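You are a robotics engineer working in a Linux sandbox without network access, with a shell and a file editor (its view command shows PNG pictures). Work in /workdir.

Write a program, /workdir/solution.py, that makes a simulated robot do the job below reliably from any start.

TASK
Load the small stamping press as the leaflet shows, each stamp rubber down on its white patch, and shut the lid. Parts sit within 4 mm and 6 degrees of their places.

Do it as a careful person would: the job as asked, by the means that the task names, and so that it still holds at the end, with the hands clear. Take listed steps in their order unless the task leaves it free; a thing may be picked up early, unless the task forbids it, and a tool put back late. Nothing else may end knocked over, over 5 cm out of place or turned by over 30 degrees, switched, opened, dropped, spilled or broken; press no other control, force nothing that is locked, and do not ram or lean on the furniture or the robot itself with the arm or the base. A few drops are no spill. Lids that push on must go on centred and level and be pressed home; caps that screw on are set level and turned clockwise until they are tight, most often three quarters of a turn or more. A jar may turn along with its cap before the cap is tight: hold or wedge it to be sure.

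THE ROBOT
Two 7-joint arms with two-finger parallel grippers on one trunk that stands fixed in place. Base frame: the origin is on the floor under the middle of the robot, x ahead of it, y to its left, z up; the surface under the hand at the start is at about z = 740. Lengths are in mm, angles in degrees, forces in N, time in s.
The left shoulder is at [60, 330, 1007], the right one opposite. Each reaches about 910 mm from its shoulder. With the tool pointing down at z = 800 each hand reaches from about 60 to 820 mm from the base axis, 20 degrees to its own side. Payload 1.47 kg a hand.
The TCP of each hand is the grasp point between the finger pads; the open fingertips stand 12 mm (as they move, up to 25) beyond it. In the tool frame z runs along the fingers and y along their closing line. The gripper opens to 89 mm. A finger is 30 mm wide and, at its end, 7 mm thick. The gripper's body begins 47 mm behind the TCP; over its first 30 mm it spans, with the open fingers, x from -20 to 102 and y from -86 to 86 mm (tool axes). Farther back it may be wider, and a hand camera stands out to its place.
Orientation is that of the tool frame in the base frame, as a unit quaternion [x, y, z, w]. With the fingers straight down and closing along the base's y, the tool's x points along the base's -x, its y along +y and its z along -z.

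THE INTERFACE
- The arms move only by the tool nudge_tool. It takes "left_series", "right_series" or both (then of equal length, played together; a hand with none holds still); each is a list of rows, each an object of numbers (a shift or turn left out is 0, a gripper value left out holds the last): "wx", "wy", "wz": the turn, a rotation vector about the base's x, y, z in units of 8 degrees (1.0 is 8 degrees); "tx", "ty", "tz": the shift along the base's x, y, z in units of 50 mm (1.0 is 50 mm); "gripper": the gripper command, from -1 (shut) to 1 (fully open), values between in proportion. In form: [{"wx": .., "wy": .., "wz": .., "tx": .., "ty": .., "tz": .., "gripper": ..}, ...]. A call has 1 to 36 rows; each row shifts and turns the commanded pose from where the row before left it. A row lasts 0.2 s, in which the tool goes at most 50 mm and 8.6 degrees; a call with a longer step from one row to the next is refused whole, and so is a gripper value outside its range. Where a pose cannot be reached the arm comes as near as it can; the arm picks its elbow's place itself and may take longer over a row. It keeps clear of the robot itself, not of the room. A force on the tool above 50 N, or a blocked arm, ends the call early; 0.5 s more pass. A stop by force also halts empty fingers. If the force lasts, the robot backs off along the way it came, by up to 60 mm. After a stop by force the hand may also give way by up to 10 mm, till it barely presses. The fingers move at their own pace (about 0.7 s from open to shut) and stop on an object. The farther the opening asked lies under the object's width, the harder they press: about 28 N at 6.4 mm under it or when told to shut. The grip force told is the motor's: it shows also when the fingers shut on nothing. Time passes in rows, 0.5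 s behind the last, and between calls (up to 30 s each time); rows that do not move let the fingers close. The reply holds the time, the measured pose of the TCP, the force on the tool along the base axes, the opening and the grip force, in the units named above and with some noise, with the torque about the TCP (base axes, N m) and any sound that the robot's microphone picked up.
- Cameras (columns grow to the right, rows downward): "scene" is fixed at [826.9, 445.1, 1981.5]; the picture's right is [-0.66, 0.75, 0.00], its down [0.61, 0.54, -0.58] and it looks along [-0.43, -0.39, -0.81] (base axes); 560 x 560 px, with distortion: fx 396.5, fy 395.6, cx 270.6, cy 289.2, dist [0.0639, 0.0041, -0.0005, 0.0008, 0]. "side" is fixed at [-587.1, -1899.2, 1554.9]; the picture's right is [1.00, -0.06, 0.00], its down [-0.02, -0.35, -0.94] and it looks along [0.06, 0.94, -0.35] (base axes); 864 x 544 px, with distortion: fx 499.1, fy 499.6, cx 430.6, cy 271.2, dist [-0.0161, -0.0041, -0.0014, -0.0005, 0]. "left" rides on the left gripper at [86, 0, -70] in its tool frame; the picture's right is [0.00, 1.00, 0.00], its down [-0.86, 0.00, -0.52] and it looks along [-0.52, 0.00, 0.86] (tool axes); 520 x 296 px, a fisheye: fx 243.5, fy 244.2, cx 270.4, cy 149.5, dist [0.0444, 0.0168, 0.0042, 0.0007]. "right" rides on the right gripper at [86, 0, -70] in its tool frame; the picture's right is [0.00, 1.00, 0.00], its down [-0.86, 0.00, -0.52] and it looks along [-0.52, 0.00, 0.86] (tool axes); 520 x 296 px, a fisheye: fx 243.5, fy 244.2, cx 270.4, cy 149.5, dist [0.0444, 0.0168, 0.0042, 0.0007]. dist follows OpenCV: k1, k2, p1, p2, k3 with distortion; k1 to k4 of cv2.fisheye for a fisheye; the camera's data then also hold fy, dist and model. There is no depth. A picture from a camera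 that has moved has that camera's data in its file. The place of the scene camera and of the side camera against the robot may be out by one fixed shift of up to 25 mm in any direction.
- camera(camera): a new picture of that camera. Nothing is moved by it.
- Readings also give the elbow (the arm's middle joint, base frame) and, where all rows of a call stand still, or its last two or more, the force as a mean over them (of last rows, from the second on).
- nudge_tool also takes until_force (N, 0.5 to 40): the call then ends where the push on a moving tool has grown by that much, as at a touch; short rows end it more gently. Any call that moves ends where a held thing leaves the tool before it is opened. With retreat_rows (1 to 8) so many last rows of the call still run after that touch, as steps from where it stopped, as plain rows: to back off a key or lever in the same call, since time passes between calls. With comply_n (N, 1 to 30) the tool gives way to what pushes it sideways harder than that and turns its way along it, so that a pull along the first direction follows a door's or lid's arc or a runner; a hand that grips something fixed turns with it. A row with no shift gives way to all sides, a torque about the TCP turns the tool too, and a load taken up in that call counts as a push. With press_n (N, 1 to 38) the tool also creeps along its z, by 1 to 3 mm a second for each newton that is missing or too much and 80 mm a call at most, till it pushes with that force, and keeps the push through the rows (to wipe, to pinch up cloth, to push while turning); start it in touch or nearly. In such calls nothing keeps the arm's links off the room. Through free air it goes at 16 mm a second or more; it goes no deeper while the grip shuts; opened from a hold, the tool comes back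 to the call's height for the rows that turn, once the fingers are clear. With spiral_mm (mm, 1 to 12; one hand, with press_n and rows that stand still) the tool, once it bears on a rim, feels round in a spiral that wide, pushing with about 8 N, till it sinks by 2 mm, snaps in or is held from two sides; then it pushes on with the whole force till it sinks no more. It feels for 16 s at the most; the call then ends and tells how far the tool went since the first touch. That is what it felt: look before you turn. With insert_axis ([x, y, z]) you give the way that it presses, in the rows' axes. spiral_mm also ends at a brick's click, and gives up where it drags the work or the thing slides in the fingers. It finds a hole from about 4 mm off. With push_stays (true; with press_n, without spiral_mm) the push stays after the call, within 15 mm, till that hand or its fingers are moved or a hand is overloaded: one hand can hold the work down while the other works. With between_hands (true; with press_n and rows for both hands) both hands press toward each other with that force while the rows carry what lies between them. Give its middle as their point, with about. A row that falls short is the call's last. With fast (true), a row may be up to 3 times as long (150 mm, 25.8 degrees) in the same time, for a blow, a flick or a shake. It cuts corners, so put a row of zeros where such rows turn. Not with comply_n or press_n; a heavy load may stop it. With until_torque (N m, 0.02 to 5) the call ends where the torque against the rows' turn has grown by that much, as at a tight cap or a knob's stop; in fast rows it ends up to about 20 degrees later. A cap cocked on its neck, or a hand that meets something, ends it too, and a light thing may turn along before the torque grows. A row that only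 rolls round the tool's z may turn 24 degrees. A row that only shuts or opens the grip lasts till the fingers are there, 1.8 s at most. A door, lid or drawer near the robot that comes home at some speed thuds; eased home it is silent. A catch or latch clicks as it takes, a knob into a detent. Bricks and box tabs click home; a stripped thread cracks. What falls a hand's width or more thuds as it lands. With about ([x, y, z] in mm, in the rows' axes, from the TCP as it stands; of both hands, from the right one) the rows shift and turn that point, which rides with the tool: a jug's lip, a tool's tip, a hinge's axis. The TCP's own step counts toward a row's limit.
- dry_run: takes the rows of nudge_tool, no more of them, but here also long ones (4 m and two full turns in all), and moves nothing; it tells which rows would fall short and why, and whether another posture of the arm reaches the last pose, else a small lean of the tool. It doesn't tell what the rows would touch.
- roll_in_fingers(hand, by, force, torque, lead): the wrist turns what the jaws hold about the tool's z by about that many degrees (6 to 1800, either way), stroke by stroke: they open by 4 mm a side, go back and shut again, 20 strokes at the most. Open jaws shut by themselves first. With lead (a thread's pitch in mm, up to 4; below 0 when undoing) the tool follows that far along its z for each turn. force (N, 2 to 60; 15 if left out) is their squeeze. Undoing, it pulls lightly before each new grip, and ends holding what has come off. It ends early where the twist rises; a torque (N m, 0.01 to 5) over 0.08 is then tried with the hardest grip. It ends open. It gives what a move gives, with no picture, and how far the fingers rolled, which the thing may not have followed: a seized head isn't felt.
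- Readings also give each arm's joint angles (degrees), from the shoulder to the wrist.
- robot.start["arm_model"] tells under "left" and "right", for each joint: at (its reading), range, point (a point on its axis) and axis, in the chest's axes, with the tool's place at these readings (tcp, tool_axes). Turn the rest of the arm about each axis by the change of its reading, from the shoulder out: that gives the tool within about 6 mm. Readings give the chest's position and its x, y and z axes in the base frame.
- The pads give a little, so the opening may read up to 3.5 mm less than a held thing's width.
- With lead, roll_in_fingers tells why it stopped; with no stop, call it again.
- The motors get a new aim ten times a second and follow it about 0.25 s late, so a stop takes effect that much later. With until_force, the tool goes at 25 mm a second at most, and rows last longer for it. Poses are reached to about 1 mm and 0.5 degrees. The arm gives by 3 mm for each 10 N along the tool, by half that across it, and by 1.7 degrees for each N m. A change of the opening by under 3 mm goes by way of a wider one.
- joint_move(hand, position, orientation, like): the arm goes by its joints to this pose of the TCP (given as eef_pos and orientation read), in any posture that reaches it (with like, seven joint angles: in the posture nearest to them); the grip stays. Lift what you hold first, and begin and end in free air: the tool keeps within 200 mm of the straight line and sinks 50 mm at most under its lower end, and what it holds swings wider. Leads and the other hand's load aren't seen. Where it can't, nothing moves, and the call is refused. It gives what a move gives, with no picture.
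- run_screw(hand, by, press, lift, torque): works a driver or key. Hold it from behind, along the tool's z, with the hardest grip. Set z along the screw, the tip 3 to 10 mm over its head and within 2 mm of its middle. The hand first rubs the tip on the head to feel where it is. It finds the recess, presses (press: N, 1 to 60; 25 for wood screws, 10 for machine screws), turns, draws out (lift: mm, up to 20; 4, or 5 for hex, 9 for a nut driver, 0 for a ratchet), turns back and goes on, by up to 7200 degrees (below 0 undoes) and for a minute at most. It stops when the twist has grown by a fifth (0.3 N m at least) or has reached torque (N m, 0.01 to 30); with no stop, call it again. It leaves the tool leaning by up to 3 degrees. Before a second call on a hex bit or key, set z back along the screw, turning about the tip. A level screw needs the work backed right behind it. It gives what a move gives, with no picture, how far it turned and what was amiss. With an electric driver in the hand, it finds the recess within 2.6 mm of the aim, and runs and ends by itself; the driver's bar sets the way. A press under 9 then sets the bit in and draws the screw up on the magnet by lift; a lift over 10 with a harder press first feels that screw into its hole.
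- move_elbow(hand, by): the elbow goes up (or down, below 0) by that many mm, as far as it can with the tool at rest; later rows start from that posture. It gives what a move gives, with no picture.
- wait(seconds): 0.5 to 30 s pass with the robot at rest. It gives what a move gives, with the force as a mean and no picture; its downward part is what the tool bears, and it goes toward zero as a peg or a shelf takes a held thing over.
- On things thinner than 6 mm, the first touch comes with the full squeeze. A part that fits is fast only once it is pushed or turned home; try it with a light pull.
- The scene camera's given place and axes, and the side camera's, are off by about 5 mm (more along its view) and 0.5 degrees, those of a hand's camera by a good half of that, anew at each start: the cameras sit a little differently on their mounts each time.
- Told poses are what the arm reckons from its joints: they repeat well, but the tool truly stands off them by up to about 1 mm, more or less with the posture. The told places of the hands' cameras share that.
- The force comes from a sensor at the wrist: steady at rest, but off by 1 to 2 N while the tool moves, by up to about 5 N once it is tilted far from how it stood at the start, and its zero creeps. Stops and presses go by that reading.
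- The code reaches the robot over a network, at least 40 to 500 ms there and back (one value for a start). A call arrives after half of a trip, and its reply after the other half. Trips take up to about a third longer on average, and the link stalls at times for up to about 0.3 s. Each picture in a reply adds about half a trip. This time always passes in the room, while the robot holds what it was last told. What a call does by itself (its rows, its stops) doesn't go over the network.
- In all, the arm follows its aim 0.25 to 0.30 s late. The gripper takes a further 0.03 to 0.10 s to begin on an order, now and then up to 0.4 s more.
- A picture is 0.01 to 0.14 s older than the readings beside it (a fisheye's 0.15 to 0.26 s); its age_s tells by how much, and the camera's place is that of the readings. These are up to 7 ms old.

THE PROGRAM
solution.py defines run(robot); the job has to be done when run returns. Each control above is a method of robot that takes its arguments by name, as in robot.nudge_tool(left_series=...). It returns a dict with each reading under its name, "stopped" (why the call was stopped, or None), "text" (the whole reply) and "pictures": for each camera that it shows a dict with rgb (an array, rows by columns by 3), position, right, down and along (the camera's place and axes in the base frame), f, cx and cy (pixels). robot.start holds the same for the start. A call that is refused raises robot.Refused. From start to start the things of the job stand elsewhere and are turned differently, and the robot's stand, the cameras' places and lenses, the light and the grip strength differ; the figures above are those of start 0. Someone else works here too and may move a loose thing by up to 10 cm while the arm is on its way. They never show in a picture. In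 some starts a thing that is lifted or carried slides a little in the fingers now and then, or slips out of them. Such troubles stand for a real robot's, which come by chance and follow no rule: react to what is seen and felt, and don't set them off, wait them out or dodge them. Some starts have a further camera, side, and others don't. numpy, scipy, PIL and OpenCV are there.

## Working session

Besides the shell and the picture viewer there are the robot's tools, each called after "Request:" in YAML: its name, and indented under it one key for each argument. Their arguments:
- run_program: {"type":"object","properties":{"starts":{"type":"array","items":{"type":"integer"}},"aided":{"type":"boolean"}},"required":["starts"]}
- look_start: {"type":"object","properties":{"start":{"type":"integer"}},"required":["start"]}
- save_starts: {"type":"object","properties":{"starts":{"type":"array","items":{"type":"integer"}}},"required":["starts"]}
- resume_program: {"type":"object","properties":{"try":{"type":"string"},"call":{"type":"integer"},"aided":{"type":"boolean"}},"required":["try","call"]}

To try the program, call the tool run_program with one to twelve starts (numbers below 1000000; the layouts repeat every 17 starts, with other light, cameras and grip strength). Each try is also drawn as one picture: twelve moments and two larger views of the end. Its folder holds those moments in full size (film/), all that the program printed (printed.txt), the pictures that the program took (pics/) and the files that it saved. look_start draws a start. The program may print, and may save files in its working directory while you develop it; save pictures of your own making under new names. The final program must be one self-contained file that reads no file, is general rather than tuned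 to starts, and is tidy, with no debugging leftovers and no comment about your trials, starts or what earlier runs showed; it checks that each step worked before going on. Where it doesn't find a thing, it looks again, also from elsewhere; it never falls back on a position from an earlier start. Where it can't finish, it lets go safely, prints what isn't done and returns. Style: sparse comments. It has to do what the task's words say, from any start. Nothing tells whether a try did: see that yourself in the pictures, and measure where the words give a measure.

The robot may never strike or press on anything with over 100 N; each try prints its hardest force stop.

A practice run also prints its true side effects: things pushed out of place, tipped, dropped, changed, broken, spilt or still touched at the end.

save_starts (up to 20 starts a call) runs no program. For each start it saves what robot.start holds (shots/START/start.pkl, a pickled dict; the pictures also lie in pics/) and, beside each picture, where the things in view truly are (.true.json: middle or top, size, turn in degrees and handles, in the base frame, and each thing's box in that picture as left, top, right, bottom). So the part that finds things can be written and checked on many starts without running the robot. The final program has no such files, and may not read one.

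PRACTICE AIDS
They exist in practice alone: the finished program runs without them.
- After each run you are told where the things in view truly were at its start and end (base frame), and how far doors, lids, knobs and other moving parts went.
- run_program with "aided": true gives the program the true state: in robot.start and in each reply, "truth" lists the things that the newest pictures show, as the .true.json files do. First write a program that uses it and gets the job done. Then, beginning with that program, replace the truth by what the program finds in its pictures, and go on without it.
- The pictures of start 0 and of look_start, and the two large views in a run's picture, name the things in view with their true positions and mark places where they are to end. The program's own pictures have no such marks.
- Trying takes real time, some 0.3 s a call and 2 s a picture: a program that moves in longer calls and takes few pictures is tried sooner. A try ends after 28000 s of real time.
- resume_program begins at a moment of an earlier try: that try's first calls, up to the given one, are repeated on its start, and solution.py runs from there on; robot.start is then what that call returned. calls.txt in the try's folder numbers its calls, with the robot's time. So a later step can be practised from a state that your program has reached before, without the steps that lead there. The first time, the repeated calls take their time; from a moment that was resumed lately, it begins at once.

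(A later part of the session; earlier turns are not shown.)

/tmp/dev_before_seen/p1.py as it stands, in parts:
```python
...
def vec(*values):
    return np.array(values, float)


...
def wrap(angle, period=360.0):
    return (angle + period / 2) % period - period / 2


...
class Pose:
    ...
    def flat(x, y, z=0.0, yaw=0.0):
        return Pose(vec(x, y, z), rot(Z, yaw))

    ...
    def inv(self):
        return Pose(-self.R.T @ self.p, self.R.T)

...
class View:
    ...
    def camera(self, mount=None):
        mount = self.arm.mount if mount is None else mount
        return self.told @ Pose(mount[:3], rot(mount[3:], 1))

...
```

View /tmp/m.png

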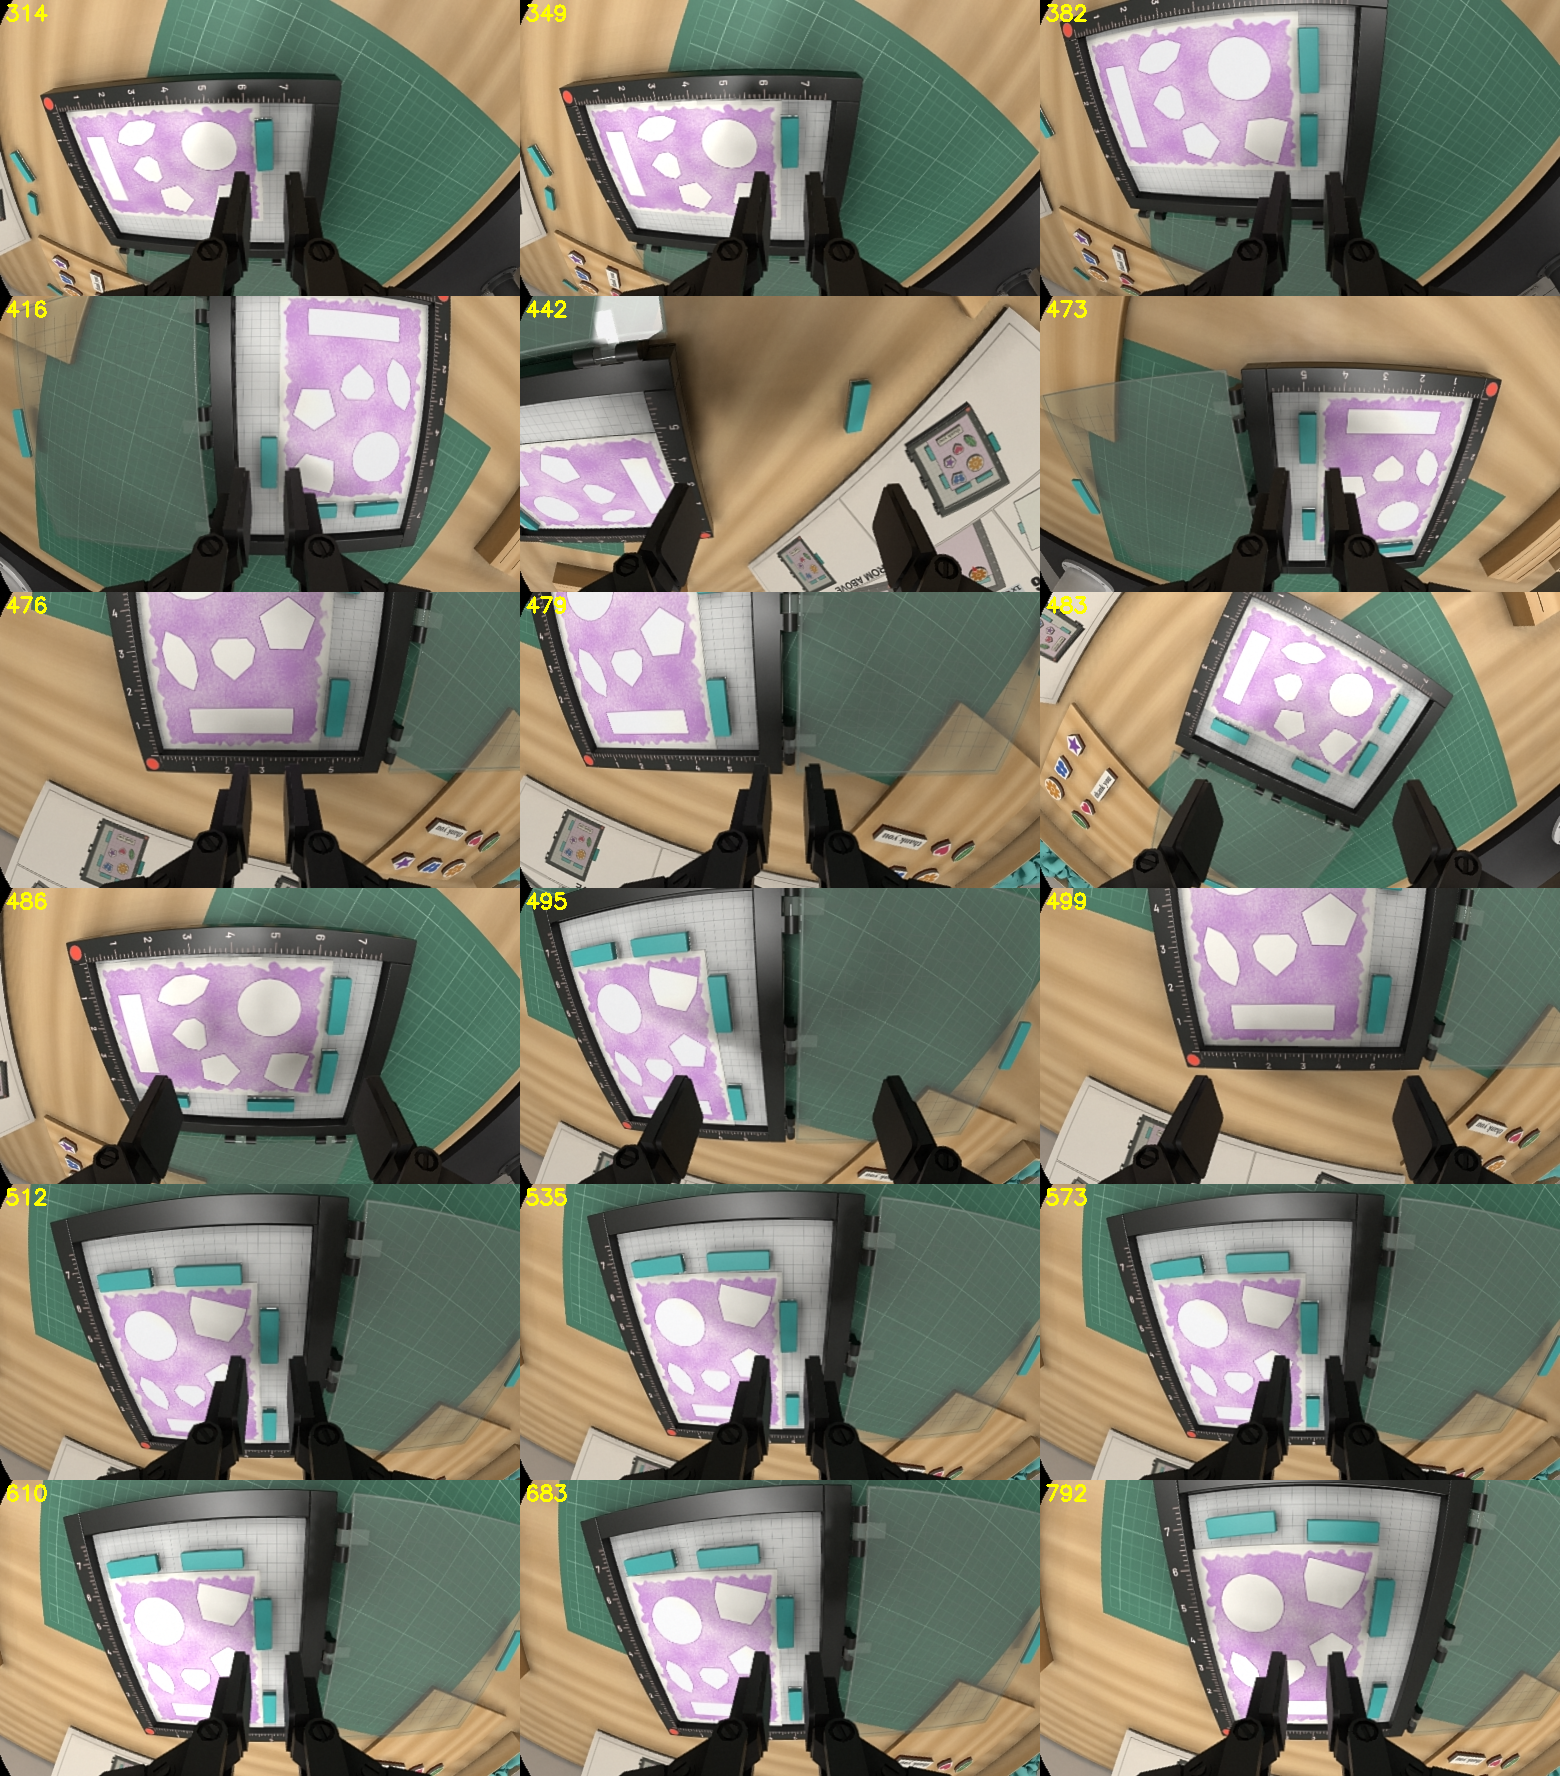

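Request:
run_program:
  starts: [1113]
  aided: true

```text
start 1113: the program ran to its end; ended at 888 s after 559 calls; force stops 0; side effects: none; picture: runs/090_start1113/film.png
truly, at the start (base frame, mm): small stamping press middle [524.0, -30.0, 749.0], turned 114.0 degrees; daisy rubber stamp middle [695.0, 362.0, 752.0], turned 90.0 degrees; butterfly rubber stamp middle [695.0, 298.0, 752.0], turned 90.0 degrees; star rubber stamp middle [696.0, 234.0, 752.0], turned 90.0 degrees; leaf rubber stamp middle [628.0, 370.0, 752.0], turned 90.0 degrees; heart rubber stamp middle [627.0, 322.0, 752.0], turned 90.0 degrees; greeting rubber stamp middle [628.0, 248.0, 752.0], turned 90.0 degrees; teal magnet middle [761.0, 440.0, 744.0], turned 138.0 degrees; teal magnet middle [723.0, 46.0, 744.0], turned -56.0 degrees; teal magnet middle [721.0, 110.0, 744.0], turned 83.0 degrees; teal magnet middle [678.0, 143.0, 744.0], turned 109.0 degrees; lilac card panel middle [578.0, -309.0, 803.0], turned -95.0 degrees; magnetic grid sheet middle [574.0, -349.0, 820.0], turned -95.0 degrees; thick foam pad middle [570.0, -389.0, 820.0], turned 85.0 degrees; small press lid middle [446.0, 143.0, 760.0], turned to 178.0 degrees (shut 0.0, open 178.0); sheet holder middle [574.0, -349.0, 756.0], turned -95.0 degrees
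truly, at the end (base frame, mm): small stamping press middle [524.0, -30.0, 749.0], turned 114.0 degrees; daisy rubber stamp middle [520.0, -81.0, 754.0], turned -65.0 degrees; butterfly rubber stamp middle [488.0, -39.0, 754.0], turned -81.0 degrees; star rubber stamp middle [532.0, -17.0, 754.0], turned -66.0 degrees; leaf rubber stamp middle [578.0, -68.0, 754.0], turned -45.0 degrees; heart rubber stamp middle [565.0, -36.0, 754.0], turned -65.0 degrees; greeting rubber stamp middle [601.0, -18.0, 754.0], turned -66.0 degrees; teal magnet middle [563.0, 34.0, 753.0], turned -156.0 degrees; teal magnet middle [479.0, -103.0, 753.0], turned -65.0 degrees; teal magnet middle [457.0, -52.0, 753.0], turned 114.0 degrees; teal magnet middle [483.0, -2.0, 753.0], turned 24.0 degrees; lilac card panel middle [549.0, -42.0, 750.0], turned 114.0 degrees; magnetic grid sheet middle [525.0, -34.0, 749.0], turned 114.0 degrees; thick foam pad middle [525.0, -34.0, 746.0], turned 114.0 degrees; small press lid middle [526.0, -34.0, 761.0], turned to -0.2 degrees (shut 0.0, open 178.0); press leaflet middle [855.0, 15.0, 873.0], turned -90.0 degrees
truly, parts that move: small press lid turns from 0 (shut) to 178 (open) degrees: 178 at the start, -0.2 to 178 on the way, -0.2 at the end
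The press is loaded and shut.
fo0.9 gr0.9 li0.3 te2.1 te1.2 te1.4 te1.5 st1.3 bu1.6 da1.6 gr1.8 le0.4 he0.7 lid[-0.2]
```

```bash
cd /workdir && cat dev/drift.py; echo ------; cat dev/drift2.py; echo -----; cat dev/magstat.py; echo; cat mk.sh; ls dev; grep -n camera runs/089_start1113/calls.txt | awk '{printf "%s ", $1}' | sed 's/[0-9]*://g'; ls runs/089_start1113/pics/*.png | wc -l; cat runs/089_start1113/pics/314_left.json
```

```text
exec(open('/workdir/dev/h.py').read())
d=sys.argv[1]
D=pickle.load(open(d+'/log.pkl','rb'))['log']
last=None
for e in D:
    if not e['card']: continue
    T={}
    for t in e['truth'] or []: 'size' in t and T.setdefault((t['name'],tuple(t['centre'])),t)
    T=list(T.values()); pr=named(T,'stamping press')
    if not pr: continue
    P=Pose.flat(*pr[0]['centre'][:2],0,Pose(*e['press']).yaw)@Pose.flat(-3.5,0)
    s=f"P{pr[0]['centre'][:2]} {pr[0]['yaw']}"
    key=[tuple(pr[0]['centre'])]
    for n in ('foam','grid','lilac','teal'):
        for t in sorted(named(T,n),key=lambda t:tuple((P.inv@vec(*t['centre']))[:2].round(-1))):
            q=P.inv@vec(*t['centre'])
            if abs(q[0])<80 and abs(q[1])<100 and q[2]<756: s+=f" {n[:2]}({q[0]:.1f},{q[1]:.1f})"; key.append(tuple(t['centre']))
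    if key!=last: print(f"{e['t']:.0f} {e['tag'][:6]:6} y{P.yaw:.1f}",s)
    last=key
------
exec(open('/workdir/dev/h.py').read())
d=sys.argv[1]; t0,t1=map(float,sys.argv[2:4])
D=pickle.load(open(d+'/log.pkl','rb'))['log']
last={}
for e in D:
    if not e['card'] or not t0<=e['t']<=t1: continue
    T={}
    for t in e['truth'] or []: 'size' in t and T.setdefault((t['name'],tuple(t['centre'])),t)
    T=list(T.values()); pr=named(T,'stamping press')
    if not pr: continue
    P=Pose.flat(*pr[0]['centre'][:2],0,pr[0]['yaw'])@Pose.flat(-3.5,0)
    b=P.inv@Pose(*e['press'])
    s=f"bel({b.p[0]:.1f},{b.p[1]:.1f},y{b.yaw:.1f})"
    for pl in PLACES[4:]+[None]:
        n=pl.kind.name.split()[1] if pl else 'lilac'
        for t in named(T,n):
            g=CORNERED@pl.pose@Pose.flat(0,1.53*(pl.kind is STAR)) if pl else CORNERED
            q=P.inv@vec(*t['centre'])-g.p
            if abs(q[0])<20 and abs(q[1])<20 and last.get(n)!=tuple(t['centre']): s+=f" {n[:2]}({q[0]:.1f},{q[1]:.1f},t{t['tilt']})"; last[n]=tuple(t['centre'])
    print(f"{e['t']:.0f} {e['side'][0]} {e['tag'][:6]:6}",s)
-----
import glob,re,sys
for run in sys.argv[1:]:
    n=0; jumps=[]; starts=0
    for f in sorted(glob.glob(f'/workdir/runs/{run}_start*/trace.txt')):
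        L=open(f).read().split('\n'); starts+=1
        for i,l in enumerate(L):
            if 'release a magnet' in l and i+1<len(L) and ' track ' in L[i+1] and ('sits' in ''.join(L[i+2:i+4])):
                n+=1; j=float(L[i+1].split()[4])
                put=[x for x in L[i-3:i] if ' put ' in x or 'landed' in x]
                if j>1.4: jumps.append((f.split('start')[1][:-10],l.split()[0],j,[re.sub(r'  [lr] o.*','',x) for x in put]))
    print(run,starts,'placements',n,'jumps',len(jumps))
    for j in jumps: print('   ',j)

cd /workdir; cat dev/p1.py dev/p2a.py dev/p2.py dev/p2c.py dev/p2d.py dev/p2e.py dev/p3*.py "$@" > solution.py; python3 -m pyflakes solution.py 2>/dev/null | head; python3 -c "import ast;ast.parse(open('solution.py').read())"
base.py
drift.py
drift2.py
e1.py
e2.py
e3.py
e4.py
e5.py
e6.py
e7.py
e8.py
e9.py
ed.py
errs.py
final_v1.py
finstat.py
h.py
j2.py
judge.py
lay.py
lint.py
magstat.py
off.py
p1.py
p2.py
p2a.py
p2c.py
p2d.py
p2e.py
p3.py
p3b.py
p3c.py
r0.py
r_drag.py
r_rel.py
r_x.py
sheet.py
t_bias.py
t_cal.py
t_card.py
t_close.py
t_drift.py
t_held.py
t_hover.py
t_hover2.py
t_moved.py
t_pick.py
t_plan.py
t_rand.py
t_spot.py
ut.py
x1.py
x2.py
x3.py
x_drop.py
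x_force.py
x_mag.py
x_mag2.py
1 2 6 9 12 16 19 22 25 28 31 36 39 43 46 49 52 55 58 75 95 130 139 142 145 161 180 189 192 195 211 229 239 242 245 250 261 274 277 280 283 286 290 307 311 314 318 327 339 342 345 349 358 371 374 377 380 383 386 389 393 396 399 403 413 426 429 432 436 439 442 445 448 451 454 457 460 464 486 489 492 495 498 502 523 526 529 532 535 539 559 562 565 568 571 575 595 598 601 604 607 611 631 634 637 640 643 647 667 670 673 676 679 683 706 709 712 715 718 722 737 740 744 765 768 771 774 777 781 802 805 808 811 814 818 839 842 845 848 851 855 875 878 881 148
{"position": [515.8, -179.6, 903.2], "right": [-0.9107, -0.413, -0.0], "down": [-0.3543, 0.7811, 0.5142], "along": [-0.2123, 0.4682, -0.8577], "f": 243.5, "cx": 270.4, "cy": 149.5, "fy": 244.2, "dist": [0.0444, 0.0168, 0.0042, 0.0007], "model": "fisheye", "age_s": 0.189}
```

```bash
cd /workdir && cat > dev/x_probe.py <<'E'

def show(truth):
    T={}
    for t in truth or []: 'size' in t and T.setdefault((t['name'],tuple(t['centre'])),t)
    T=list(T.values()); pr=[t for t in T if 'stamping press' in t['name']]
    if not pr: print('no press'); return
    P=Pose.flat(*pr[0]['centre'][:2],0,pr[0]['yaw'])@Pose.flat(-3.5,0)
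    s=f"P{pr[0]['centre']} {pr[0]['yaw']}"
    for n in ('foam','grid','lilac','teal'):
        for t in T:
            if n in t['name']:
                q=P.inv@vec(*t['centre'])
                if abs(q[0])<80 and abs(q[1])<100: s+=f" {n[:2]}({q[0]:.1f},{q[1]:.1f},{q[2]:.0f},y{wrap(t['yaw']-P.yaw,90):.0f},t{t['tilt']})"
    print(s)
def run(robot):
    show(robot.start.get('truth'))
    show(robot.camera(camera='scene').get('truth'))
E
cat dev/p1.py dev/x_probe.py > solution.py
```

```text
(no output)
```

Request:
resume_program:
  try: "089_start1113"
  call: 274
  aided: true

```text
start 1113: the program ran to its end; ended at 480 s after 1 calls; force stops 0; side effects: none; picture: runs/091_start1113/film.png
truly, at the start (base frame, mm): small stamping press middle [524.0, -30.0, 749.0], turned 114.0 degrees; daisy rubber stamp middle [695.0, 362.0, 752.0], turned 90.0 degrees; butterfly rubber stamp middle [695.0, 298.0, 752.0], turned 90.0 degrees; star rubber stamp middle [696.0, 234.0, 752.0], turned 90.0 degrees; leaf rubber stamp middle [628.0, 370.0, 752.0], turned 90.0 degrees; heart rubber stamp middle [627.0, 322.0, 752.0], turned 90.0 degrees; greeting rubber stamp middle [628.0, 248.0, 752.0], turned 90.0 degrees; teal magnet middle [761.0, 440.0, 744.0], turned 138.0 degrees; teal magnet middle [723.0, 46.0, 744.0], turned -56.0 degrees; teal magnet middle [721.0, 110.0, 744.0], turned 83.0 degrees; teal magnet middle [678.0, 143.0, 744.0], turned 109.0 degrees; lilac card panel middle [578.0, -309.0, 803.0], turned -95.0 degrees; magnetic grid sheet middle [574.0, -349.0, 820.0], turned -95.0 degrees; thick foam pad middle [570.0, -389.0, 820.0], turned 85.0 degrees; small press lid middle [446.0, 143.0, 760.0], turned to 178.0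 degrees (shut 0.0, open 178.0); sheet holder middle [574.0, -349.0, 756.0], turned -95.0 degrees
truly, at the end (base frame, mm): small stamping press middle [524.0, -30.0, 749.0], turned 114.0 degrees; daisy rubber stamp middle [695.0, 362.0, 752.0], turned 90.0 degrees; butterfly rubber stamp middle [695.0, 298.0, 752.0], turned 90.0 degrees; star rubber stamp middle [696.0, 234.0, 752.0], turned 90.0 degrees; leaf rubber stamp middle [628.0, 370.0, 752.0], turned 90.0 degrees; heart rubber stamp middle [627.0, 322.0, 752.0], turned 90.0 degrees; greeting rubber stamp middle [628.0, 248.0, 752.0], turned 90.0 degrees; teal magnet middle [761.0, 440.0, 744.0], turned 138.0 degrees; teal magnet middle [723.0, 46.0, 744.0], turned -56.0 degrees; teal magnet middle [721.0, 110.0, 744.0], turned 83.0 degrees; teal magnet middle [482.0, -99.0, 754.0], turned 115.0 degrees; lilac card panel middle [547.0, -41.0, 750.0], turned 115.0 degrees; magnetic grid sheet middle [525.0, -34.0, 749.0], turned 114.0 degrees; thick foam pad middle [526.0, -34.0, 746.0], turned 114.0 degrees; small press lid middle [446.0, 143.0, 760.0], turned to 178.0 degrees (shut 0.0, open 178.0); sheet holder middle [574.0, -349.0, 756.0], turned -95.0 degrees
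truly, parts that move: small press lid turns from 0 (shut) to 178 (open) degrees: 178 at the start, 178 to 178 on the way, 178 at the end
P[524.0, -30.0, 749.0] 114.0 fo(-1.0,-0.2,746,y-0,t0) gr(-0.6,0.7,749,y-0,t0) li(-15.9,-16.5,750,y1,t0) te(-42.5,66.4,754,y1,t8)
P[524.0, -30.0, 749.0] 114.0 fo(-1.0,-0.2,746,y-0,t0) gr(-0.6,0.7,749,y-0,t0) li(-15.9,-16.5,750,y1,t0) te(-42.5,66.4,754,y1,t8)
```

Request:
resume_program:
  try: "089_start1113"
  call: 413
  aided: true

```text
start 1113: the program ran to its end; ended at 672 s after 1 calls; force stops 0; side effects: wp magnet1 is still touched; picture: runs/092_start1113/film.png
truly, at the start (base frame, mm): small stamping press middle [524.0, -30.0, 749.0], turned 114.0 degrees; daisy rubber stamp middle [695.0, 362.0, 752.0], turned 90.0 degrees; butterfly rubber stamp middle [695.0, 298.0, 752.0], turned 90.0 degrees; star rubber stamp middle [696.0, 234.0, 752.0], turned 90.0 degrees; leaf rubber stamp middle [628.0, 370.0, 752.0], turned 90.0 degrees; heart rubber stamp middle [627.0, 322.0, 752.0], turned 90.0 degrees; greeting rubber stamp middle [628.0, 248.0, 752.0], turned 90.0 degrees; teal magnet middle [761.0, 440.0, 744.0], turned 138.0 degrees; teal magnet middle [723.0, 46.0, 744.0], turned -56.0 degrees; teal magnet middle [721.0, 110.0, 744.0], turned 83.0 degrees; teal magnet middle [678.0, 143.0, 744.0], turned 109.0 degrees; lilac card panel middle [578.0, -309.0, 803.0], turned -95.0 degrees; magnetic grid sheet middle [574.0, -349.0, 820.0], turned -95.0 degrees; thick foam pad middle [570.0, -389.0, 820.0], turned 85.0 degrees; small press lid middle [446.0, 143.0, 760.0], turned to 178.0 degrees (shut 0.0, open 178.0); sheet holder middle [574.0, -349.0, 756.0], turned -95.0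 degrees
truly, at the end (base frame, mm): small stamping press middle [524.0, -31.0, 749.0], turned 114.0 degrees; daisy rubber stamp middle [695.0, 362.0, 752.0], turned 90.0 degrees; butterfly rubber stamp middle [695.0, 298.0, 752.0], turned 90.0 degrees; star rubber stamp middle [696.0, 234.0, 752.0], turned 90.0 degrees; leaf rubber stamp middle [628.0, 370.0, 752.0], turned 90.0 degrees; heart rubber stamp middle [627.0, 322.0, 752.0], turned 90.0 degrees; greeting rubber stamp middle [628.0, 248.0, 752.0], turned 90.0 degrees; teal magnet middle [480.0, 0.0, 753.0], turned -156.0 degrees; teal magnet middle [562.0, 38.0, 781.0], turned 24.0 degrees; teal magnet middle [456.0, -50.0, 753.0], turned 114.0 degrees; teal magnet middle [479.0, -101.0, 754.0], turned 116.0 degrees; lilac card panel middle [547.0, -40.0, 750.0], turned 114.0 degrees; magnetic grid sheet middle [526.0, -34.0, 749.0], turned 114.0 degrees; small press lid middle [446.0, 142.0, 760.0], turned to 178.0 degrees (shut 0.0, open 178.0); stamp board middle [610.0, 300.0, 744.0], turned -90.0 degrees; press leaflet middle [855.0, 15.0, 873.0], turned -90.0 degrees
truly, parts that move: small press lid turns from 0 (shut) to 178 (open) degrees: 178 at the start, 178 to 178 on the way, 178 at the end
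P[524.0, -31.0, 749.0] 114.0 gr(-0.1,-0.6,749,y-0,t0) li(-14.1,-17.4,750,y-0,t0) te(49.7,27.6,753,y0,t0) te(51.1,-62.8,782,y-0,t0) te(13.8,69.8,753,y-0,t0) te(-42.1,69.6,754,y2,t6)
P[524.0, -31.0, 749.0] 114.0 gr(-0.1,-0.6,749,y-0,t0) li(-14.1,-17.4,750,y-0,t0) te(49.7,27.6,753,y0,t0) te(51.1,-62.8,781,y-0,t0) te(13.8,69.8,753,y-0,t0) te(-42.1,69.6,754,y2,t6)
```

Request:
resume_program:
  try: "089_start1113"
  call: 436
  aided: true

```text
start 1113: the program ran to its end; ended at 700 s after 1 calls; force stops 0; side effects: none; picture: runs/093_start1113/film.png
truly, at the start (base frame, mm): small stamping press middle [524.0, -30.0, 749.0], turned 114.0 degrees; daisy rubber stamp middle [695.0, 362.0, 752.0], turned 90.0 degrees; butterfly rubber stamp middle [695.0, 298.0, 752.0], turned 90.0 degrees; star rubber stamp middle [696.0, 234.0, 752.0], turned 90.0 degrees; leaf rubber stamp middle [628.0, 370.0, 752.0], turned 90.0 degrees; heart rubber stamp middle [627.0, 322.0, 752.0], turned 90.0 degrees; greeting rubber stamp middle [628.0, 248.0, 752.0], turned 90.0 degrees; teal magnet middle [761.0, 440.0, 744.0], turned 138.0 degrees; teal magnet middle [723.0, 46.0, 744.0], turned -56.0 degrees; teal magnet middle [721.0, 110.0, 744.0], turned 83.0 degrees; teal magnet middle [678.0, 143.0, 744.0], turned 109.0 degrees; lilac card panel middle [578.0, -309.0, 803.0], turned -95.0 degrees; magnetic grid sheet middle [574.0, -349.0, 820.0], turned -95.0 degrees; thick foam pad middle [570.0, -389.0, 820.0], turned 85.0 degrees; small press lid middle [446.0, 143.0, 760.0], turned to 178.0 degrees (shut 0.0, open 178.0); sheet holder middle [574.0, -349.0, 756.0], turned -95.0 degrees
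truly, at the end (base frame, mm): small stamping press middle [524.0, -31.0, 749.0], turned 114.0 degrees; daisy rubber stamp middle [695.0, 362.0, 752.0], turned 90.0 degrees; butterfly rubber stamp middle [695.0, 298.0, 752.0], turned 90.0 degrees; star rubber stamp middle [696.0, 234.0, 752.0], turned 90.0 degrees; leaf rubber stamp middle [628.0, 370.0, 752.0], turned 90.0 degrees; heart rubber stamp middle [627.0, 322.0, 752.0], turned 90.0 degrees; greeting rubber stamp middle [628.0, 248.0, 752.0], turned 90.0 degrees; teal magnet middle [480.0, 0.0, 753.0], turned -156.0 degrees; teal magnet middle [563.0, 38.0, 753.0], turned 24.0 degrees; teal magnet middle [456.0, -50.0, 753.0], turned 114.0 degrees; teal magnet middle [479.0, -101.0, 754.0], turned 116.0 degrees; lilac card panel middle [547.0, -40.0, 750.0], turned 114.0 degrees; magnetic grid sheet middle [526.0, -34.0, 749.0], turned 114.0 degrees; small press lid middle [446.0, 142.0, 760.0], turned to 178.0 degrees (shut 0.0, open 178.0); press leaflet middle [855.0, 15.0, 873.0], turned -90.0 degrees; sheet holder middle [574.0, -349.0, 756.0], turned -95.0 degrees
truly, parts that move: small press lid turns from 0 (shut) to 178 (open) degrees: 178 at the start, 178 to 178 on the way, 178 at the end
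P[524.0, -31.0, 749.0] 114.0 gr(-0.1,-0.6,749,y-0,t0) li(-14.1,-17.4,750,y-0,t0) te(49.7,27.6,753,y0,t0) te(50.7,-63.7,753,y-0,t0) te(13.8,69.8,753,y-0,t0) te(-42.1,69.6,754,y2,t6)
P[524.0, -31.0, 749.0] 114.0 gr(-0.1,-0.6,749,y-0,t0) li(-14.1,-17.4,750,y-0,t0) te(49.7,27.6,753,y0,t0) te(50.7,-63.7,753,y-0,t0) te(13.8,69.8,753,y-0,t0) te(-42.1,69.6,754,y2,t6)
```

Request:
resume_program:
  try: "089_start1113"
  call: 486
  aided: true

```text
start 1113: the program ran to its end; ended at 756 s after 1 calls; force stops 0; side effects: none; picture: runs/094_start1113/film.png
truly, at the start (base frame, mm): small stamping press middle [524.0, -30.0, 749.0], turned 114.0 degrees; daisy rubber stamp middle [695.0, 362.0, 752.0], turned 90.0 degrees; butterfly rubber stamp middle [695.0, 298.0, 752.0], turned 90.0 degrees; star rubber stamp middle [696.0, 234.0, 752.0], turned 90.0 degrees; leaf rubber stamp middle [628.0, 370.0, 752.0], turned 90.0 degrees; heart rubber stamp middle [627.0, 322.0, 752.0], turned 90.0 degrees; greeting rubber stamp middle [628.0, 248.0, 752.0], turned 90.0 degrees; teal magnet middle [761.0, 440.0, 744.0], turned 138.0 degrees; teal magnet middle [723.0, 46.0, 744.0], turned -56.0 degrees; teal magnet middle [721.0, 110.0, 744.0], turned 83.0 degrees; teal magnet middle [678.0, 143.0, 744.0], turned 109.0 degrees; lilac card panel middle [578.0, -309.0, 803.0], turned -95.0 degrees; magnetic grid sheet middle [574.0, -349.0, 820.0], turned -95.0 degrees; thick foam pad middle [570.0, -389.0, 820.0], turned 85.0 degrees; small press lid middle [446.0, 143.0, 760.0], turned to 178.0 degrees (shut 0.0, open 178.0); sheet holder middle [574.0, -349.0, 756.0], turned -95.0 degrees
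truly, at the end (base frame, mm): small stamping press middle [524.0, -31.0, 749.0], turned 114.0 degrees; daisy rubber stamp middle [695.0, 362.0, 752.0], turned 90.0 degrees; butterfly rubber stamp middle [695.0, 298.0, 752.0], turned 90.0 degrees; star rubber stamp middle [696.0, 234.0, 752.0], turned 90.0 degrees; leaf rubber stamp middle [628.0, 370.0, 752.0], turned 90.0 degrees; heart rubber stamp middle [627.0, 322.0, 752.0], turned 90.0 degrees; greeting rubber stamp middle [628.0, 248.0, 752.0], turned 90.0 degrees; teal magnet middle [483.0, -2.0, 754.0], turned -155.0 degrees; teal magnet middle [563.0, 38.0, 753.0], turned 24.0 degrees; teal magnet middle [452.0, -50.0, 753.0], turned 114.0 degrees; teal magnet middle [476.0, -102.0, 753.0], turned 117.0 degrees; lilac card panel middle [547.0, -41.0, 750.0], turned 114.0 degrees; magnetic grid sheet middle [526.0, -34.0, 749.0], turned 114.0 degrees; thick foam pad middle [526.0, -34.0, 746.0], turned 114.0 degrees; small press lid middle [446.0, 142.0, 760.0], turned to 178.0 degrees (shut 0.0, open 178.0); stamp board middle [610.0, 300.0, 744.0], turned -90.0 degrees
truly, parts that move: small press lid turns from 0 (shut) to 178 (open) degrees: 178 at the start, 178 to 178 on the way, 178 at the end
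P[524.0, -31.0, 749.0] 114.0 fo(-0.1,-0.6,746,y-0,t0) gr(-0.1,-0.6,749,y-0,t0) li(-15.0,-16.9,750,y-0,t0) te(46.7,25.7,754,y1,t6) te(50.7,-63.7,753,y-0,t0) te(15.4,73.5,753,y-0,t0) te(-41.8,72.7,753,y3,t0)
P[524.0, -31.0, 749.0] 114.0 fo(-0.1,-0.6,746,y-0,t0) gr(-0.1,-0.6,749,y-0,t0) li(-15.0,-16.9,750,y-0,t0) te(46.7,25.7,754,y1,t6) te(50.7,-63.7,753,y-0,t0) te(15.4,73.5,753,y-0,t0) te(-41.8,72.7,753,y3,t0)
```

```bash
cd /workdir && cat dev/x_force.py; echo ------; cat dev/x_mag.py; echo ------; cat dev/x_mag2.py; echo -----; cat dev/x_drop.py; ls runs | awk -F_ '{print $1}' | uniq -c | tail -32 | tr '\n' ' '; for d in runs/08[3-6]* runs/07[5-9]*; do [ $(ls -d ${d%%_*}_* | wc -l) -eq 1 ] && echo $d && head -c 1500 $d/printed.txt; done
```

```text
_prod=itertools.product
def _plan(self,sheet,pose,_p=Sheets.plan):
    def product(*a,**k):
        if a[0]==(0,25,-25,50,-50) and sheet is CARD: return _prod((50,25,0),(90,))
        if a[0]==(0,25,-25,50,-50): return _prod((0,25),(90,))
        if len(a)==2 and a[1]==(50,60,70,78,86): return _prod(a[0],(86,))
        return _prod(*a,**k)
    global itertools
    real=itertools; import types; itertools=types.SimpleNamespace(product=product,chain=real.chain)
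    try: r=_p(self,sheet,pose)
    finally: itertools=real
    say('plan',sheet.name,r[0].p,r[3],r[4]); return r
Sheets.plan=_plan
------
import numpy as np
def state(robot):
    T={}
    r=robot.camera(camera='scene')
    for t in r.get('truth') or []: 'size' in t and T.setdefault((t['name'],tuple(t['centre'])),t)
    T=[t for t in T.values() if any(n in t['name'] for n in ('stamping press','grid','lilac','teal m')) and abs(t['centre'][1]+30)<130 and t['centre'][0]<660]
    M=[t for t in T if 'teal' in t['name']]
    mine=min(M,key=lambda t:np.linalg.norm(np.array(t['centre'][:2])-robot.start['left_eef_pos'][:2]))
    return np.array([t['centre'][:2] for t in sorted(T,key=lambda t:(t['name'],t['centre'][1])) if t is not mine]),mine
def run(robot):
    r=robot.start; z=r['left_eef_pos'][2]; put=z-6
    def go(to,speed,**k):
        nonlocal z
        n=int(abs(to-z)/(0.2*speed))+1
        r=robot.nudge_tool(left_series=[dict(tz=(to-z)/50/n)]*n,**k); z=r['left_eef_pos'][2] if r['stopped'] else to; return r
    def grip(o): return robot.nudge_tool(left_series=[dict(gripper=o/44.5-1)])
    d=lambda p,q: int(np.abs(p-q).sum()) if p.shape==q.shape else -1
    go(put+14,20); a,m=state(robot)
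    for rep in range(4):
        for h in (8,6,10,5,12,7,4):
            go(put+h,15); r=robot.wait(seconds=0.5); b,m0=state(robot); grip(17); robot.wait(seconds=1); c,m=state(robot)
            go(put+1.2,10); grip(0); e,_=state(robot); go(put+14,20); f,_=state(robot)
            print(f"h{h} f{r['left_ft_force'][2]} z{m0['centre'][2]:.0f} t{m0['tilt']}>{m['tilt']} mv{np.array(m['centre'][:2])-m0['centre'][:2]} y{m['yaw']-m0['yaw']:.0f} near{d(a,b)} drop{d(b,c)} grip{d(c,e)} lift{d(e,f)}")
            a=f
------
import numpy as np
def state(robot):
    T={}
    r=robot.camera(camera='scene')
    for t in r.get('truth') or []: 'size' in t and T.setdefault((t['name'],tuple(t['centre'])),t)
    T=[t for t in T.values() if any(n in t['name'] for n in ('stamping press','grid','lilac','teal m')) and abs(t['centre'][1]+30)<130 and t['centre'][0]<660]
    M=[t for t in T if 'teal' in t['name']]
    mine=min(M,key=lambda t:np.linalg.norm(np.array(t['centre'][:2])-robot.start['left_eef_pos'][:2]))
    return np.array([t['centre'][:2] for t in sorted(T,key=lambda t:(t['name'],t['centre'][1])) if t is not mine]),mine
def run(robot):
    r=robot.start; z=r['left_eef_pos'][2]; put=z-6
    def go(to,speed,**k):
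        nonlocal z
        n=int(abs(to-z)/(0.2*speed))+1
        r=robot.nudge_tool(left_series=[dict(tz=(to-z)/50/n)]*n,**k); z=r['left_eef_pos'][2] if r['stopped'] else to; return r
    def grip(o): return robot.nudge_tool(left_series=[dict(gripper=o/44.5-1)])
    d=lambda p,q: int(np.abs(p-q).sum()) if p.shape==q.shape else -1
    go(put+14,20); a,m=state(robot)
    from scipy.spatial.transform import Rotation
    R=Rotation.from_quat(robot.start['left_orientation']).as_matrix(); tx,ty=R[:,0],R[:,1]
    def slide(v,n,**k): return robot.nudge_tool(left_series=[dict(tx=v[0]/50/n,ty=v[1]/50/n)]*n,**k)
    def turn(w,n,**k): return robot.nudge_tool(left_series=[dict(wx=w[0]/8/n,wy=w[1]/8/n,wz=w[2]/8/n)]*n,**k)
    res={}; go(put+6,30); grip(17)
    for rep in range(10):
        for v in 'afgh':
            go(put+1.5,10); c,m0=state(robot); grip(0); sg=(-1)**rep
            if v=='a': go(put+8,20)
            if v=='g': go(put+8,4)
            if v=='f': slide(tx*2*sg,3)
            if v=='h':
                about=-tx*20*sg+np.array([0,0,-28.0]); w=ty*12*sg
                if np.cross(w,-about)[2]<0: w=-w
                turn(w,5,about=about.tolist()); go(z+7,20); turn(-w,3,about=about.tolist())
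            grip(17); f,m=state(robot)
            res.setdefault(v,[]).append(f"{d(c,f)}"+(f"t{m['tilt']}" if m['tilt']>1 else '')+(f"({(np.array(m['centre'][:2])-m0['centre'][:2])@tx[:2]*sg:.0f})" if v=='f' else ''))
    for v in res: print(v,*res[v])
-----

# practice only: lets each sheet go at a random share of its carry
_travel=Arm.travel; RNG=[None]; NOW=[None]; DONE=set()
def travel(self,goal,q,load=()):
    if not len(load) or NOW[0] in DONE or NOW[0] not in (CARD,): return _travel(self,goal,q,load)
    DONE.add(NOW[0]); way=[self.q]; jm=self._joint_move
    self._joint_move=lambda g,qq: way.append(qq)
    self.other.park(); _travel(self,goal,q,load); del self._joint_move
    if SHARE[0]>0.7:
        _travel(self,goal,q,load); r=RNG[0]; self.follow(Pose(goal.p+r.uniform(-25,25,3)*(1,1,0)+Z*r.uniform(0,40),rot(Z,r.uniform(-12,12))@goal.R)); way=way[:1]
    L=np.cumsum([0]+[np.abs(b-a).max()+15 for a,b in zip(way,way[1:])]); s=RNG[0].uniform(*SHARE)
    for i in range(1,len(way)):
        f=min(1,(s*L[-1]-L[i-1])/(L[i]-L[i-1])); qq=way[i-1]+f*(way[i]-way[i-1]); jm(self.chain.forward(qq)[0],qq)
        if f<1: break
    self.grip(9); self._call('wait',seconds=1.0); self.grip(0); say('DROP',NOW[0].name,round(s,2),B[0].press.inv@self.pose.p)
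Arm.travel=travel
def true_sheet(b,sheet,T=None):
    n={PAD:'foam',GRID:'grid',CARD:'lilac'}[sheet]; t=[t for t in T or b.left.state['truth'] if n in t['name'] and 'size' in t]
    if not t: return None
    t=t[0]; p=b.press.inv@Pose.flat(*t['centre'],t['yaw']); return f"{p.p} y{wrap(p.yaw):.0f} t{t['tilt']}"
_ff=find_fallen
def find_fallen(views,sheet,press):
    say('   true',true_sheet(B[0],sheet)); return _ff(views,sheet,press)
SHARE=(0.8,1.05)
_see=Sheets.see
def see(self,sheet):
    if sheet in DONE:
        n={PAD:'foam',GRID:'grid',CARD:'lilac'}[sheet]; t=[t for t in self.arm.robot.camera(camera='scene')['truth'] if n in t['name'] and 'size' in t]
        if not t or abs(t[0]['tilt']-90)>3: return None
    return _see(self,sheet)
Sheets.see=see
def _run(robot):
    b=Bench(robot); TRACE('start',b); b.survey(); s=Sheets(b); RNG[0]=np.random.default_rng(int(abs(b.left.chain.at).sum()*10+b.press.p[0]*100))
    for sheet in (PAD,GRID,CARD):
        NOW[0]=sheet
        try: s.load(sheet); say('OK',sheet.name)
        except (Trouble,robot.Refused) as e:
            say('TROUBLE',e); b.right.let_go(); break
      1 063       1 064       1 065       1 066       1 067       1 068       4 069      12 070      12 071      12 072       1 073       1 074       1 075       1 076       1 077      12 078       1 079       1 080      12 081      12 082       1 083       1 084       1 085       1 086      12 087      12 088      12 089       1 090       1 091       1 092       1 093       1 094 runs/083_start501
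Traceback (most recent call last):
  File "solution.py", line 18, in run
    go(put+14,20); a,m=state(robot)
                       ~~~~~^^^^^^^
  File "solution.py", line 8, in state
    mine=min(M,key=lambda t:np.linalg.norm(np.array(t['centre'][:2])-r['left_eef_pos'][:2]))
  File "solution.py", line 8, in <lambda>
    mine=min(M,key=lambda t:np.linalg.norm(np.array(t['centre'][:2])-r['left_eef_pos'][:2]))
                                                                     ~^^^^^^^^^^^^^^^^
KeyError: 'left_eef_pos'
runs/084_start501
h8 f-0.5 z761 t0>0 mv[0. 0.] y0 near0 drop0 grip0 lift0
h6 f-0.4 z758 t0>0 mv[0. 0.] y0 near0 drop0 grip0 lift0
h10 f-0.8 z762 t0>0 mv[0. 0.] y0 near0 drop0 grip0 lift4
h5 f-0.7 z758 t0>0 mv[0. 0.] y0 near0 drop0 grip0 lift1
h12 f-0.7 z764 t0>1 mv[0. 0.] y0 near0 drop0 grip1 lift2
h7 f-0.8 z760 t1>0 mv[0. 0.] y0 near0 drop2 grip0 lift1
h4 f-0.7 z757 t0>0 mv[0. 0.] y0 near0 drop0 grip0 lift1
h8 f-0.7 z760 t0>0 mv[0. 0.] y0 near0 drop0 grip0 lift2
h6 f-0.7 z758 t0>0 mv[0. 0.] y0 near0 drop0 grip0 lift2
h10 f-0.4 z763 t0>0 mv[0. 0.] y0 near0 drop0 grip0 lift0
h5 f-0.9 z758 t0>0 mv[0. 0.] y0 near0 drop0 grip0 lift10
h12 f-0.7 z764 t0>0 mv[0. 0.] y0 near0 drop0 grip0 lift2
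h7 f-0.6 z759 t0>0 mv[0. 0.] y0 near0 drop0 grip1 lift1
h4 f-0.8 z756 t0>0 mv[0. 0.] y0 near0 drop0 grip0 lift1
h8 f-0.5 z760 t0>0 mv[0. 0.] y0 near0 drop0 grip0 lift1
h6 f-0.5 z758 t0>1 mv[0. 0.] y0 near0 drop0 grip2 lift0
h10 f-0.9 z762 t1>0 mv[0. 0.] y0 near0 drop0 grip1 lift1
h5 f-0.6 z757 t0>0 mv[0. 0.] y0 near0 drop0 grip0 lift0
h12 f-0.7 z764 t0>4 mv[0. 0.] y0 near0 drop0 grip2 lift0
h7 f-0.8 z759 t5>1 mv[-1. -1.] y1 near0 drop0 grip1 lift0
h4 f-0.9 z756 t1>1 mv[0. 0.] y0 near0 drop0 grip0 lift1
h8 f-0.6 z760 t1>0 mv[0. 0.] y0 near0 drop0 grip1 lift2
h6 f-0.9 z758 t0>0 mv[0. 0.] y0 near0 drop0 grip0 lift3
h10 f-0.8 z762 t0>0 mv[0. 0.] y0 near0 drop0 grip2 lift2
h5 f-1.1 z757 t0>0 mv[0. 0.] y0 near0 drop0 grip1 lift3
h12 f-0.6 z764 t0>0 mv[0. 0.] y0 near0 drop0 grip1 lift2
h7 f-0.8 z760 t0>0 mv[0. 0.] y0 nruns/085_start501
a 0 0 1 2! 1 0 1 0 4!
b 2 4 0 8! 1 9 1 0 4!
c 3 6 6 3 4 5 1 3 6!
d 2 0t2 2 4 1 1 3 6!t3 2!
e 1 3! 2 2 5 5 1 2!t2 7
runs/086_start501
a 0 3 0 6t5 12 2 6 18 9 9
f 1(1) 5(3) 6(2) 8t6(3) 24(2) 11(0) 6(1) 6(-2) 6(2) 3(1)
g 1 1 1 1t5 3 18 6 10 7 4
h 1 3t6 6t7 56 12 9 21 7 10 5
runs/075_start278
s [520.7,42.1,778.7][0.5,-0.3,0.3] sm[550,-3,749] te[478,1,753] te[520,43,753]t1 te[479,-55,753] li[567,-24,750] ma[549,-8,749] th[550,-7,746] stopped in row 6 (left hand): 
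t: 548.7
left_eef_pos: [520.7, 42.1, 778.7]
left_orientation: [1.0, 0.011, -0.001, 0.0]
left_ft_force: [0.5, -0.3, 0.3]
left_torque: [0.03, 0.05, -0.01]
left_opening: 11.9
left_gripper_force: 28.1
left_joint angles: [29.7, 29.0, 2.4, 110.9, -1.8, 40.2, 34.5]
left_elbow: [222.0, 235.1, 1238.0]
right_eef_pos: [259.8, -390.1, 1080.0]
right_orientation: [1.0, 0.0, -0.001, 0.0]
right_ft_force: [-0.1, 0.0, -0.5]
right_torque: [-0.02, -0.02, -0.01]
right_opening: 88.8
right_gripper_force: 0.0
right_joint angles: [-15.7, -53.2, -0.6, 139.0, -0.5, 94.2, -16.0]
right_elbow: [-135.8, -276.0, 1225.0]
left
runs/076_start278
s [519.6,40.2,778.8][0.3,-0.5,-0.5] sm[550,-3,749] te[478,1,753] te[519,41,753]t1 te[479,-55,753] li[567,-24,750] ma[549,-8,749] th[550,-7,746] 
t: 550.4
left_eef_pos: [519.6, 40.2, 778.8]
left_orientation: [1.0, 0.011, -0.001, 0.0]
left_ft_force: [0.3, -0.5, -0.5]
left_torque: [0.07, 0.04, 0.0]
left_opening: 11.9
left_gripper_force: 28.1
left_joint angles: [29.9, 29.0, 2.5, 110.9, -1.8, 40.3, 34.7]
left_elbow: [222.0, 234.1, 1238.0]
right_eef_pos: [259.8, -390.1, 1080.0]
right_orientation: [1.0, 0.0, -0.001, 0.0]
right_ft_force: [0.0, 0.2, -0.4]
right_torque: [-0.04, -0.01, -0.01]
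right_opening: 88.8
right_gripper_force: 0.0
right_joint angles: [-15.7, -53.2, -0.6, 139.0, -0.5, 94.2, -16.0]
right_elbow: [-135.8, -276.0, 1225.0]
left j
runs/077_start278
783.3
fast 1/0(778.5,0.9) 1/0(778.6,0.4) 1/0(778.5,0.2) 1/0(778.5,0.8) 0/0(778.8,1.1) 2/0(778.5,0.9)
mid 1/0(778.6,0.6) 1/0(778.4,0.9) 0/0(778.6,1.2) 0/0(778.6,1.7) 3/0(778.6,1.1) 1/0(778.5,1.5)
midg 1/0(778.6,0.2) 3/0(778.8,-0.8) 1/0(778.6,0.6) 1/0(778.7,0.3) 1/0(779.1,0.2) 1/0(778.7,0.2)
slowg 1/0(779.7,-0.6) 1/0(778.5,0.2) 0/0(778.8,0.4) 1/0(778.9,0.1) 1/0(779.0,0.1) 1/0(778.6,0.3)
[[569.0, -20.0], [552.0, -7.0], [552.0, -3.0], [481.0, -54.0], [480.0, 1.0]]
runs/079_start278
 h2.4 f-0.3 t1>0>0 z753 j00; h1.6 f-0.3 t1>0>0 z753 j10; h1.2 f-0.3 t0>0>0 z753 j20; h0.4 f-0.3 t0>0>0 z753 j00; h0.9 f2.2 t8>0>0 z753 j30; h-0.3 f0.4 t0>0>0 z753 j10;
 h2.5 f-0.5 t0>0>0 z753 j00; h1.7 f-0.2 t0>0>0 z753 j10; h1.3 f-0.7 t0>0>0 z753 j00; h0.1 f-0.9 t0>0>0 z753 j00; h-0.5 f-0.4 t0>0>0 z753 j00; h-0.5 f0.2 t0>0>0 z753 j00;
 h2.7 f-0.5 t0>0>0 z753 j00; h1.4 f-0.2 t0>0>0 z753 j00; h0.6 f-0.4 t0>0>0 z753 j10; h0.2 f-0.6 t0>0>0 z753 j10; h-0.2 f-0.5 t0>0>0 z753 j10; h-0.5 f-0.1 t0>0>0 z753 j10;
 h2.4 f-0.5 t0>0>0 z753 j00; h1.3 f-0.4 t0>0>0 z753 j00; h0.8 f-0.3 t0>0>0 z753 j10; h-0.1 f-0.2 t0>0>0 z753 j00; h-0.6 f-0.6 t0>0>0 z753 j10; h-0.3 f0.9 t0>0>0 z753 j10;
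```

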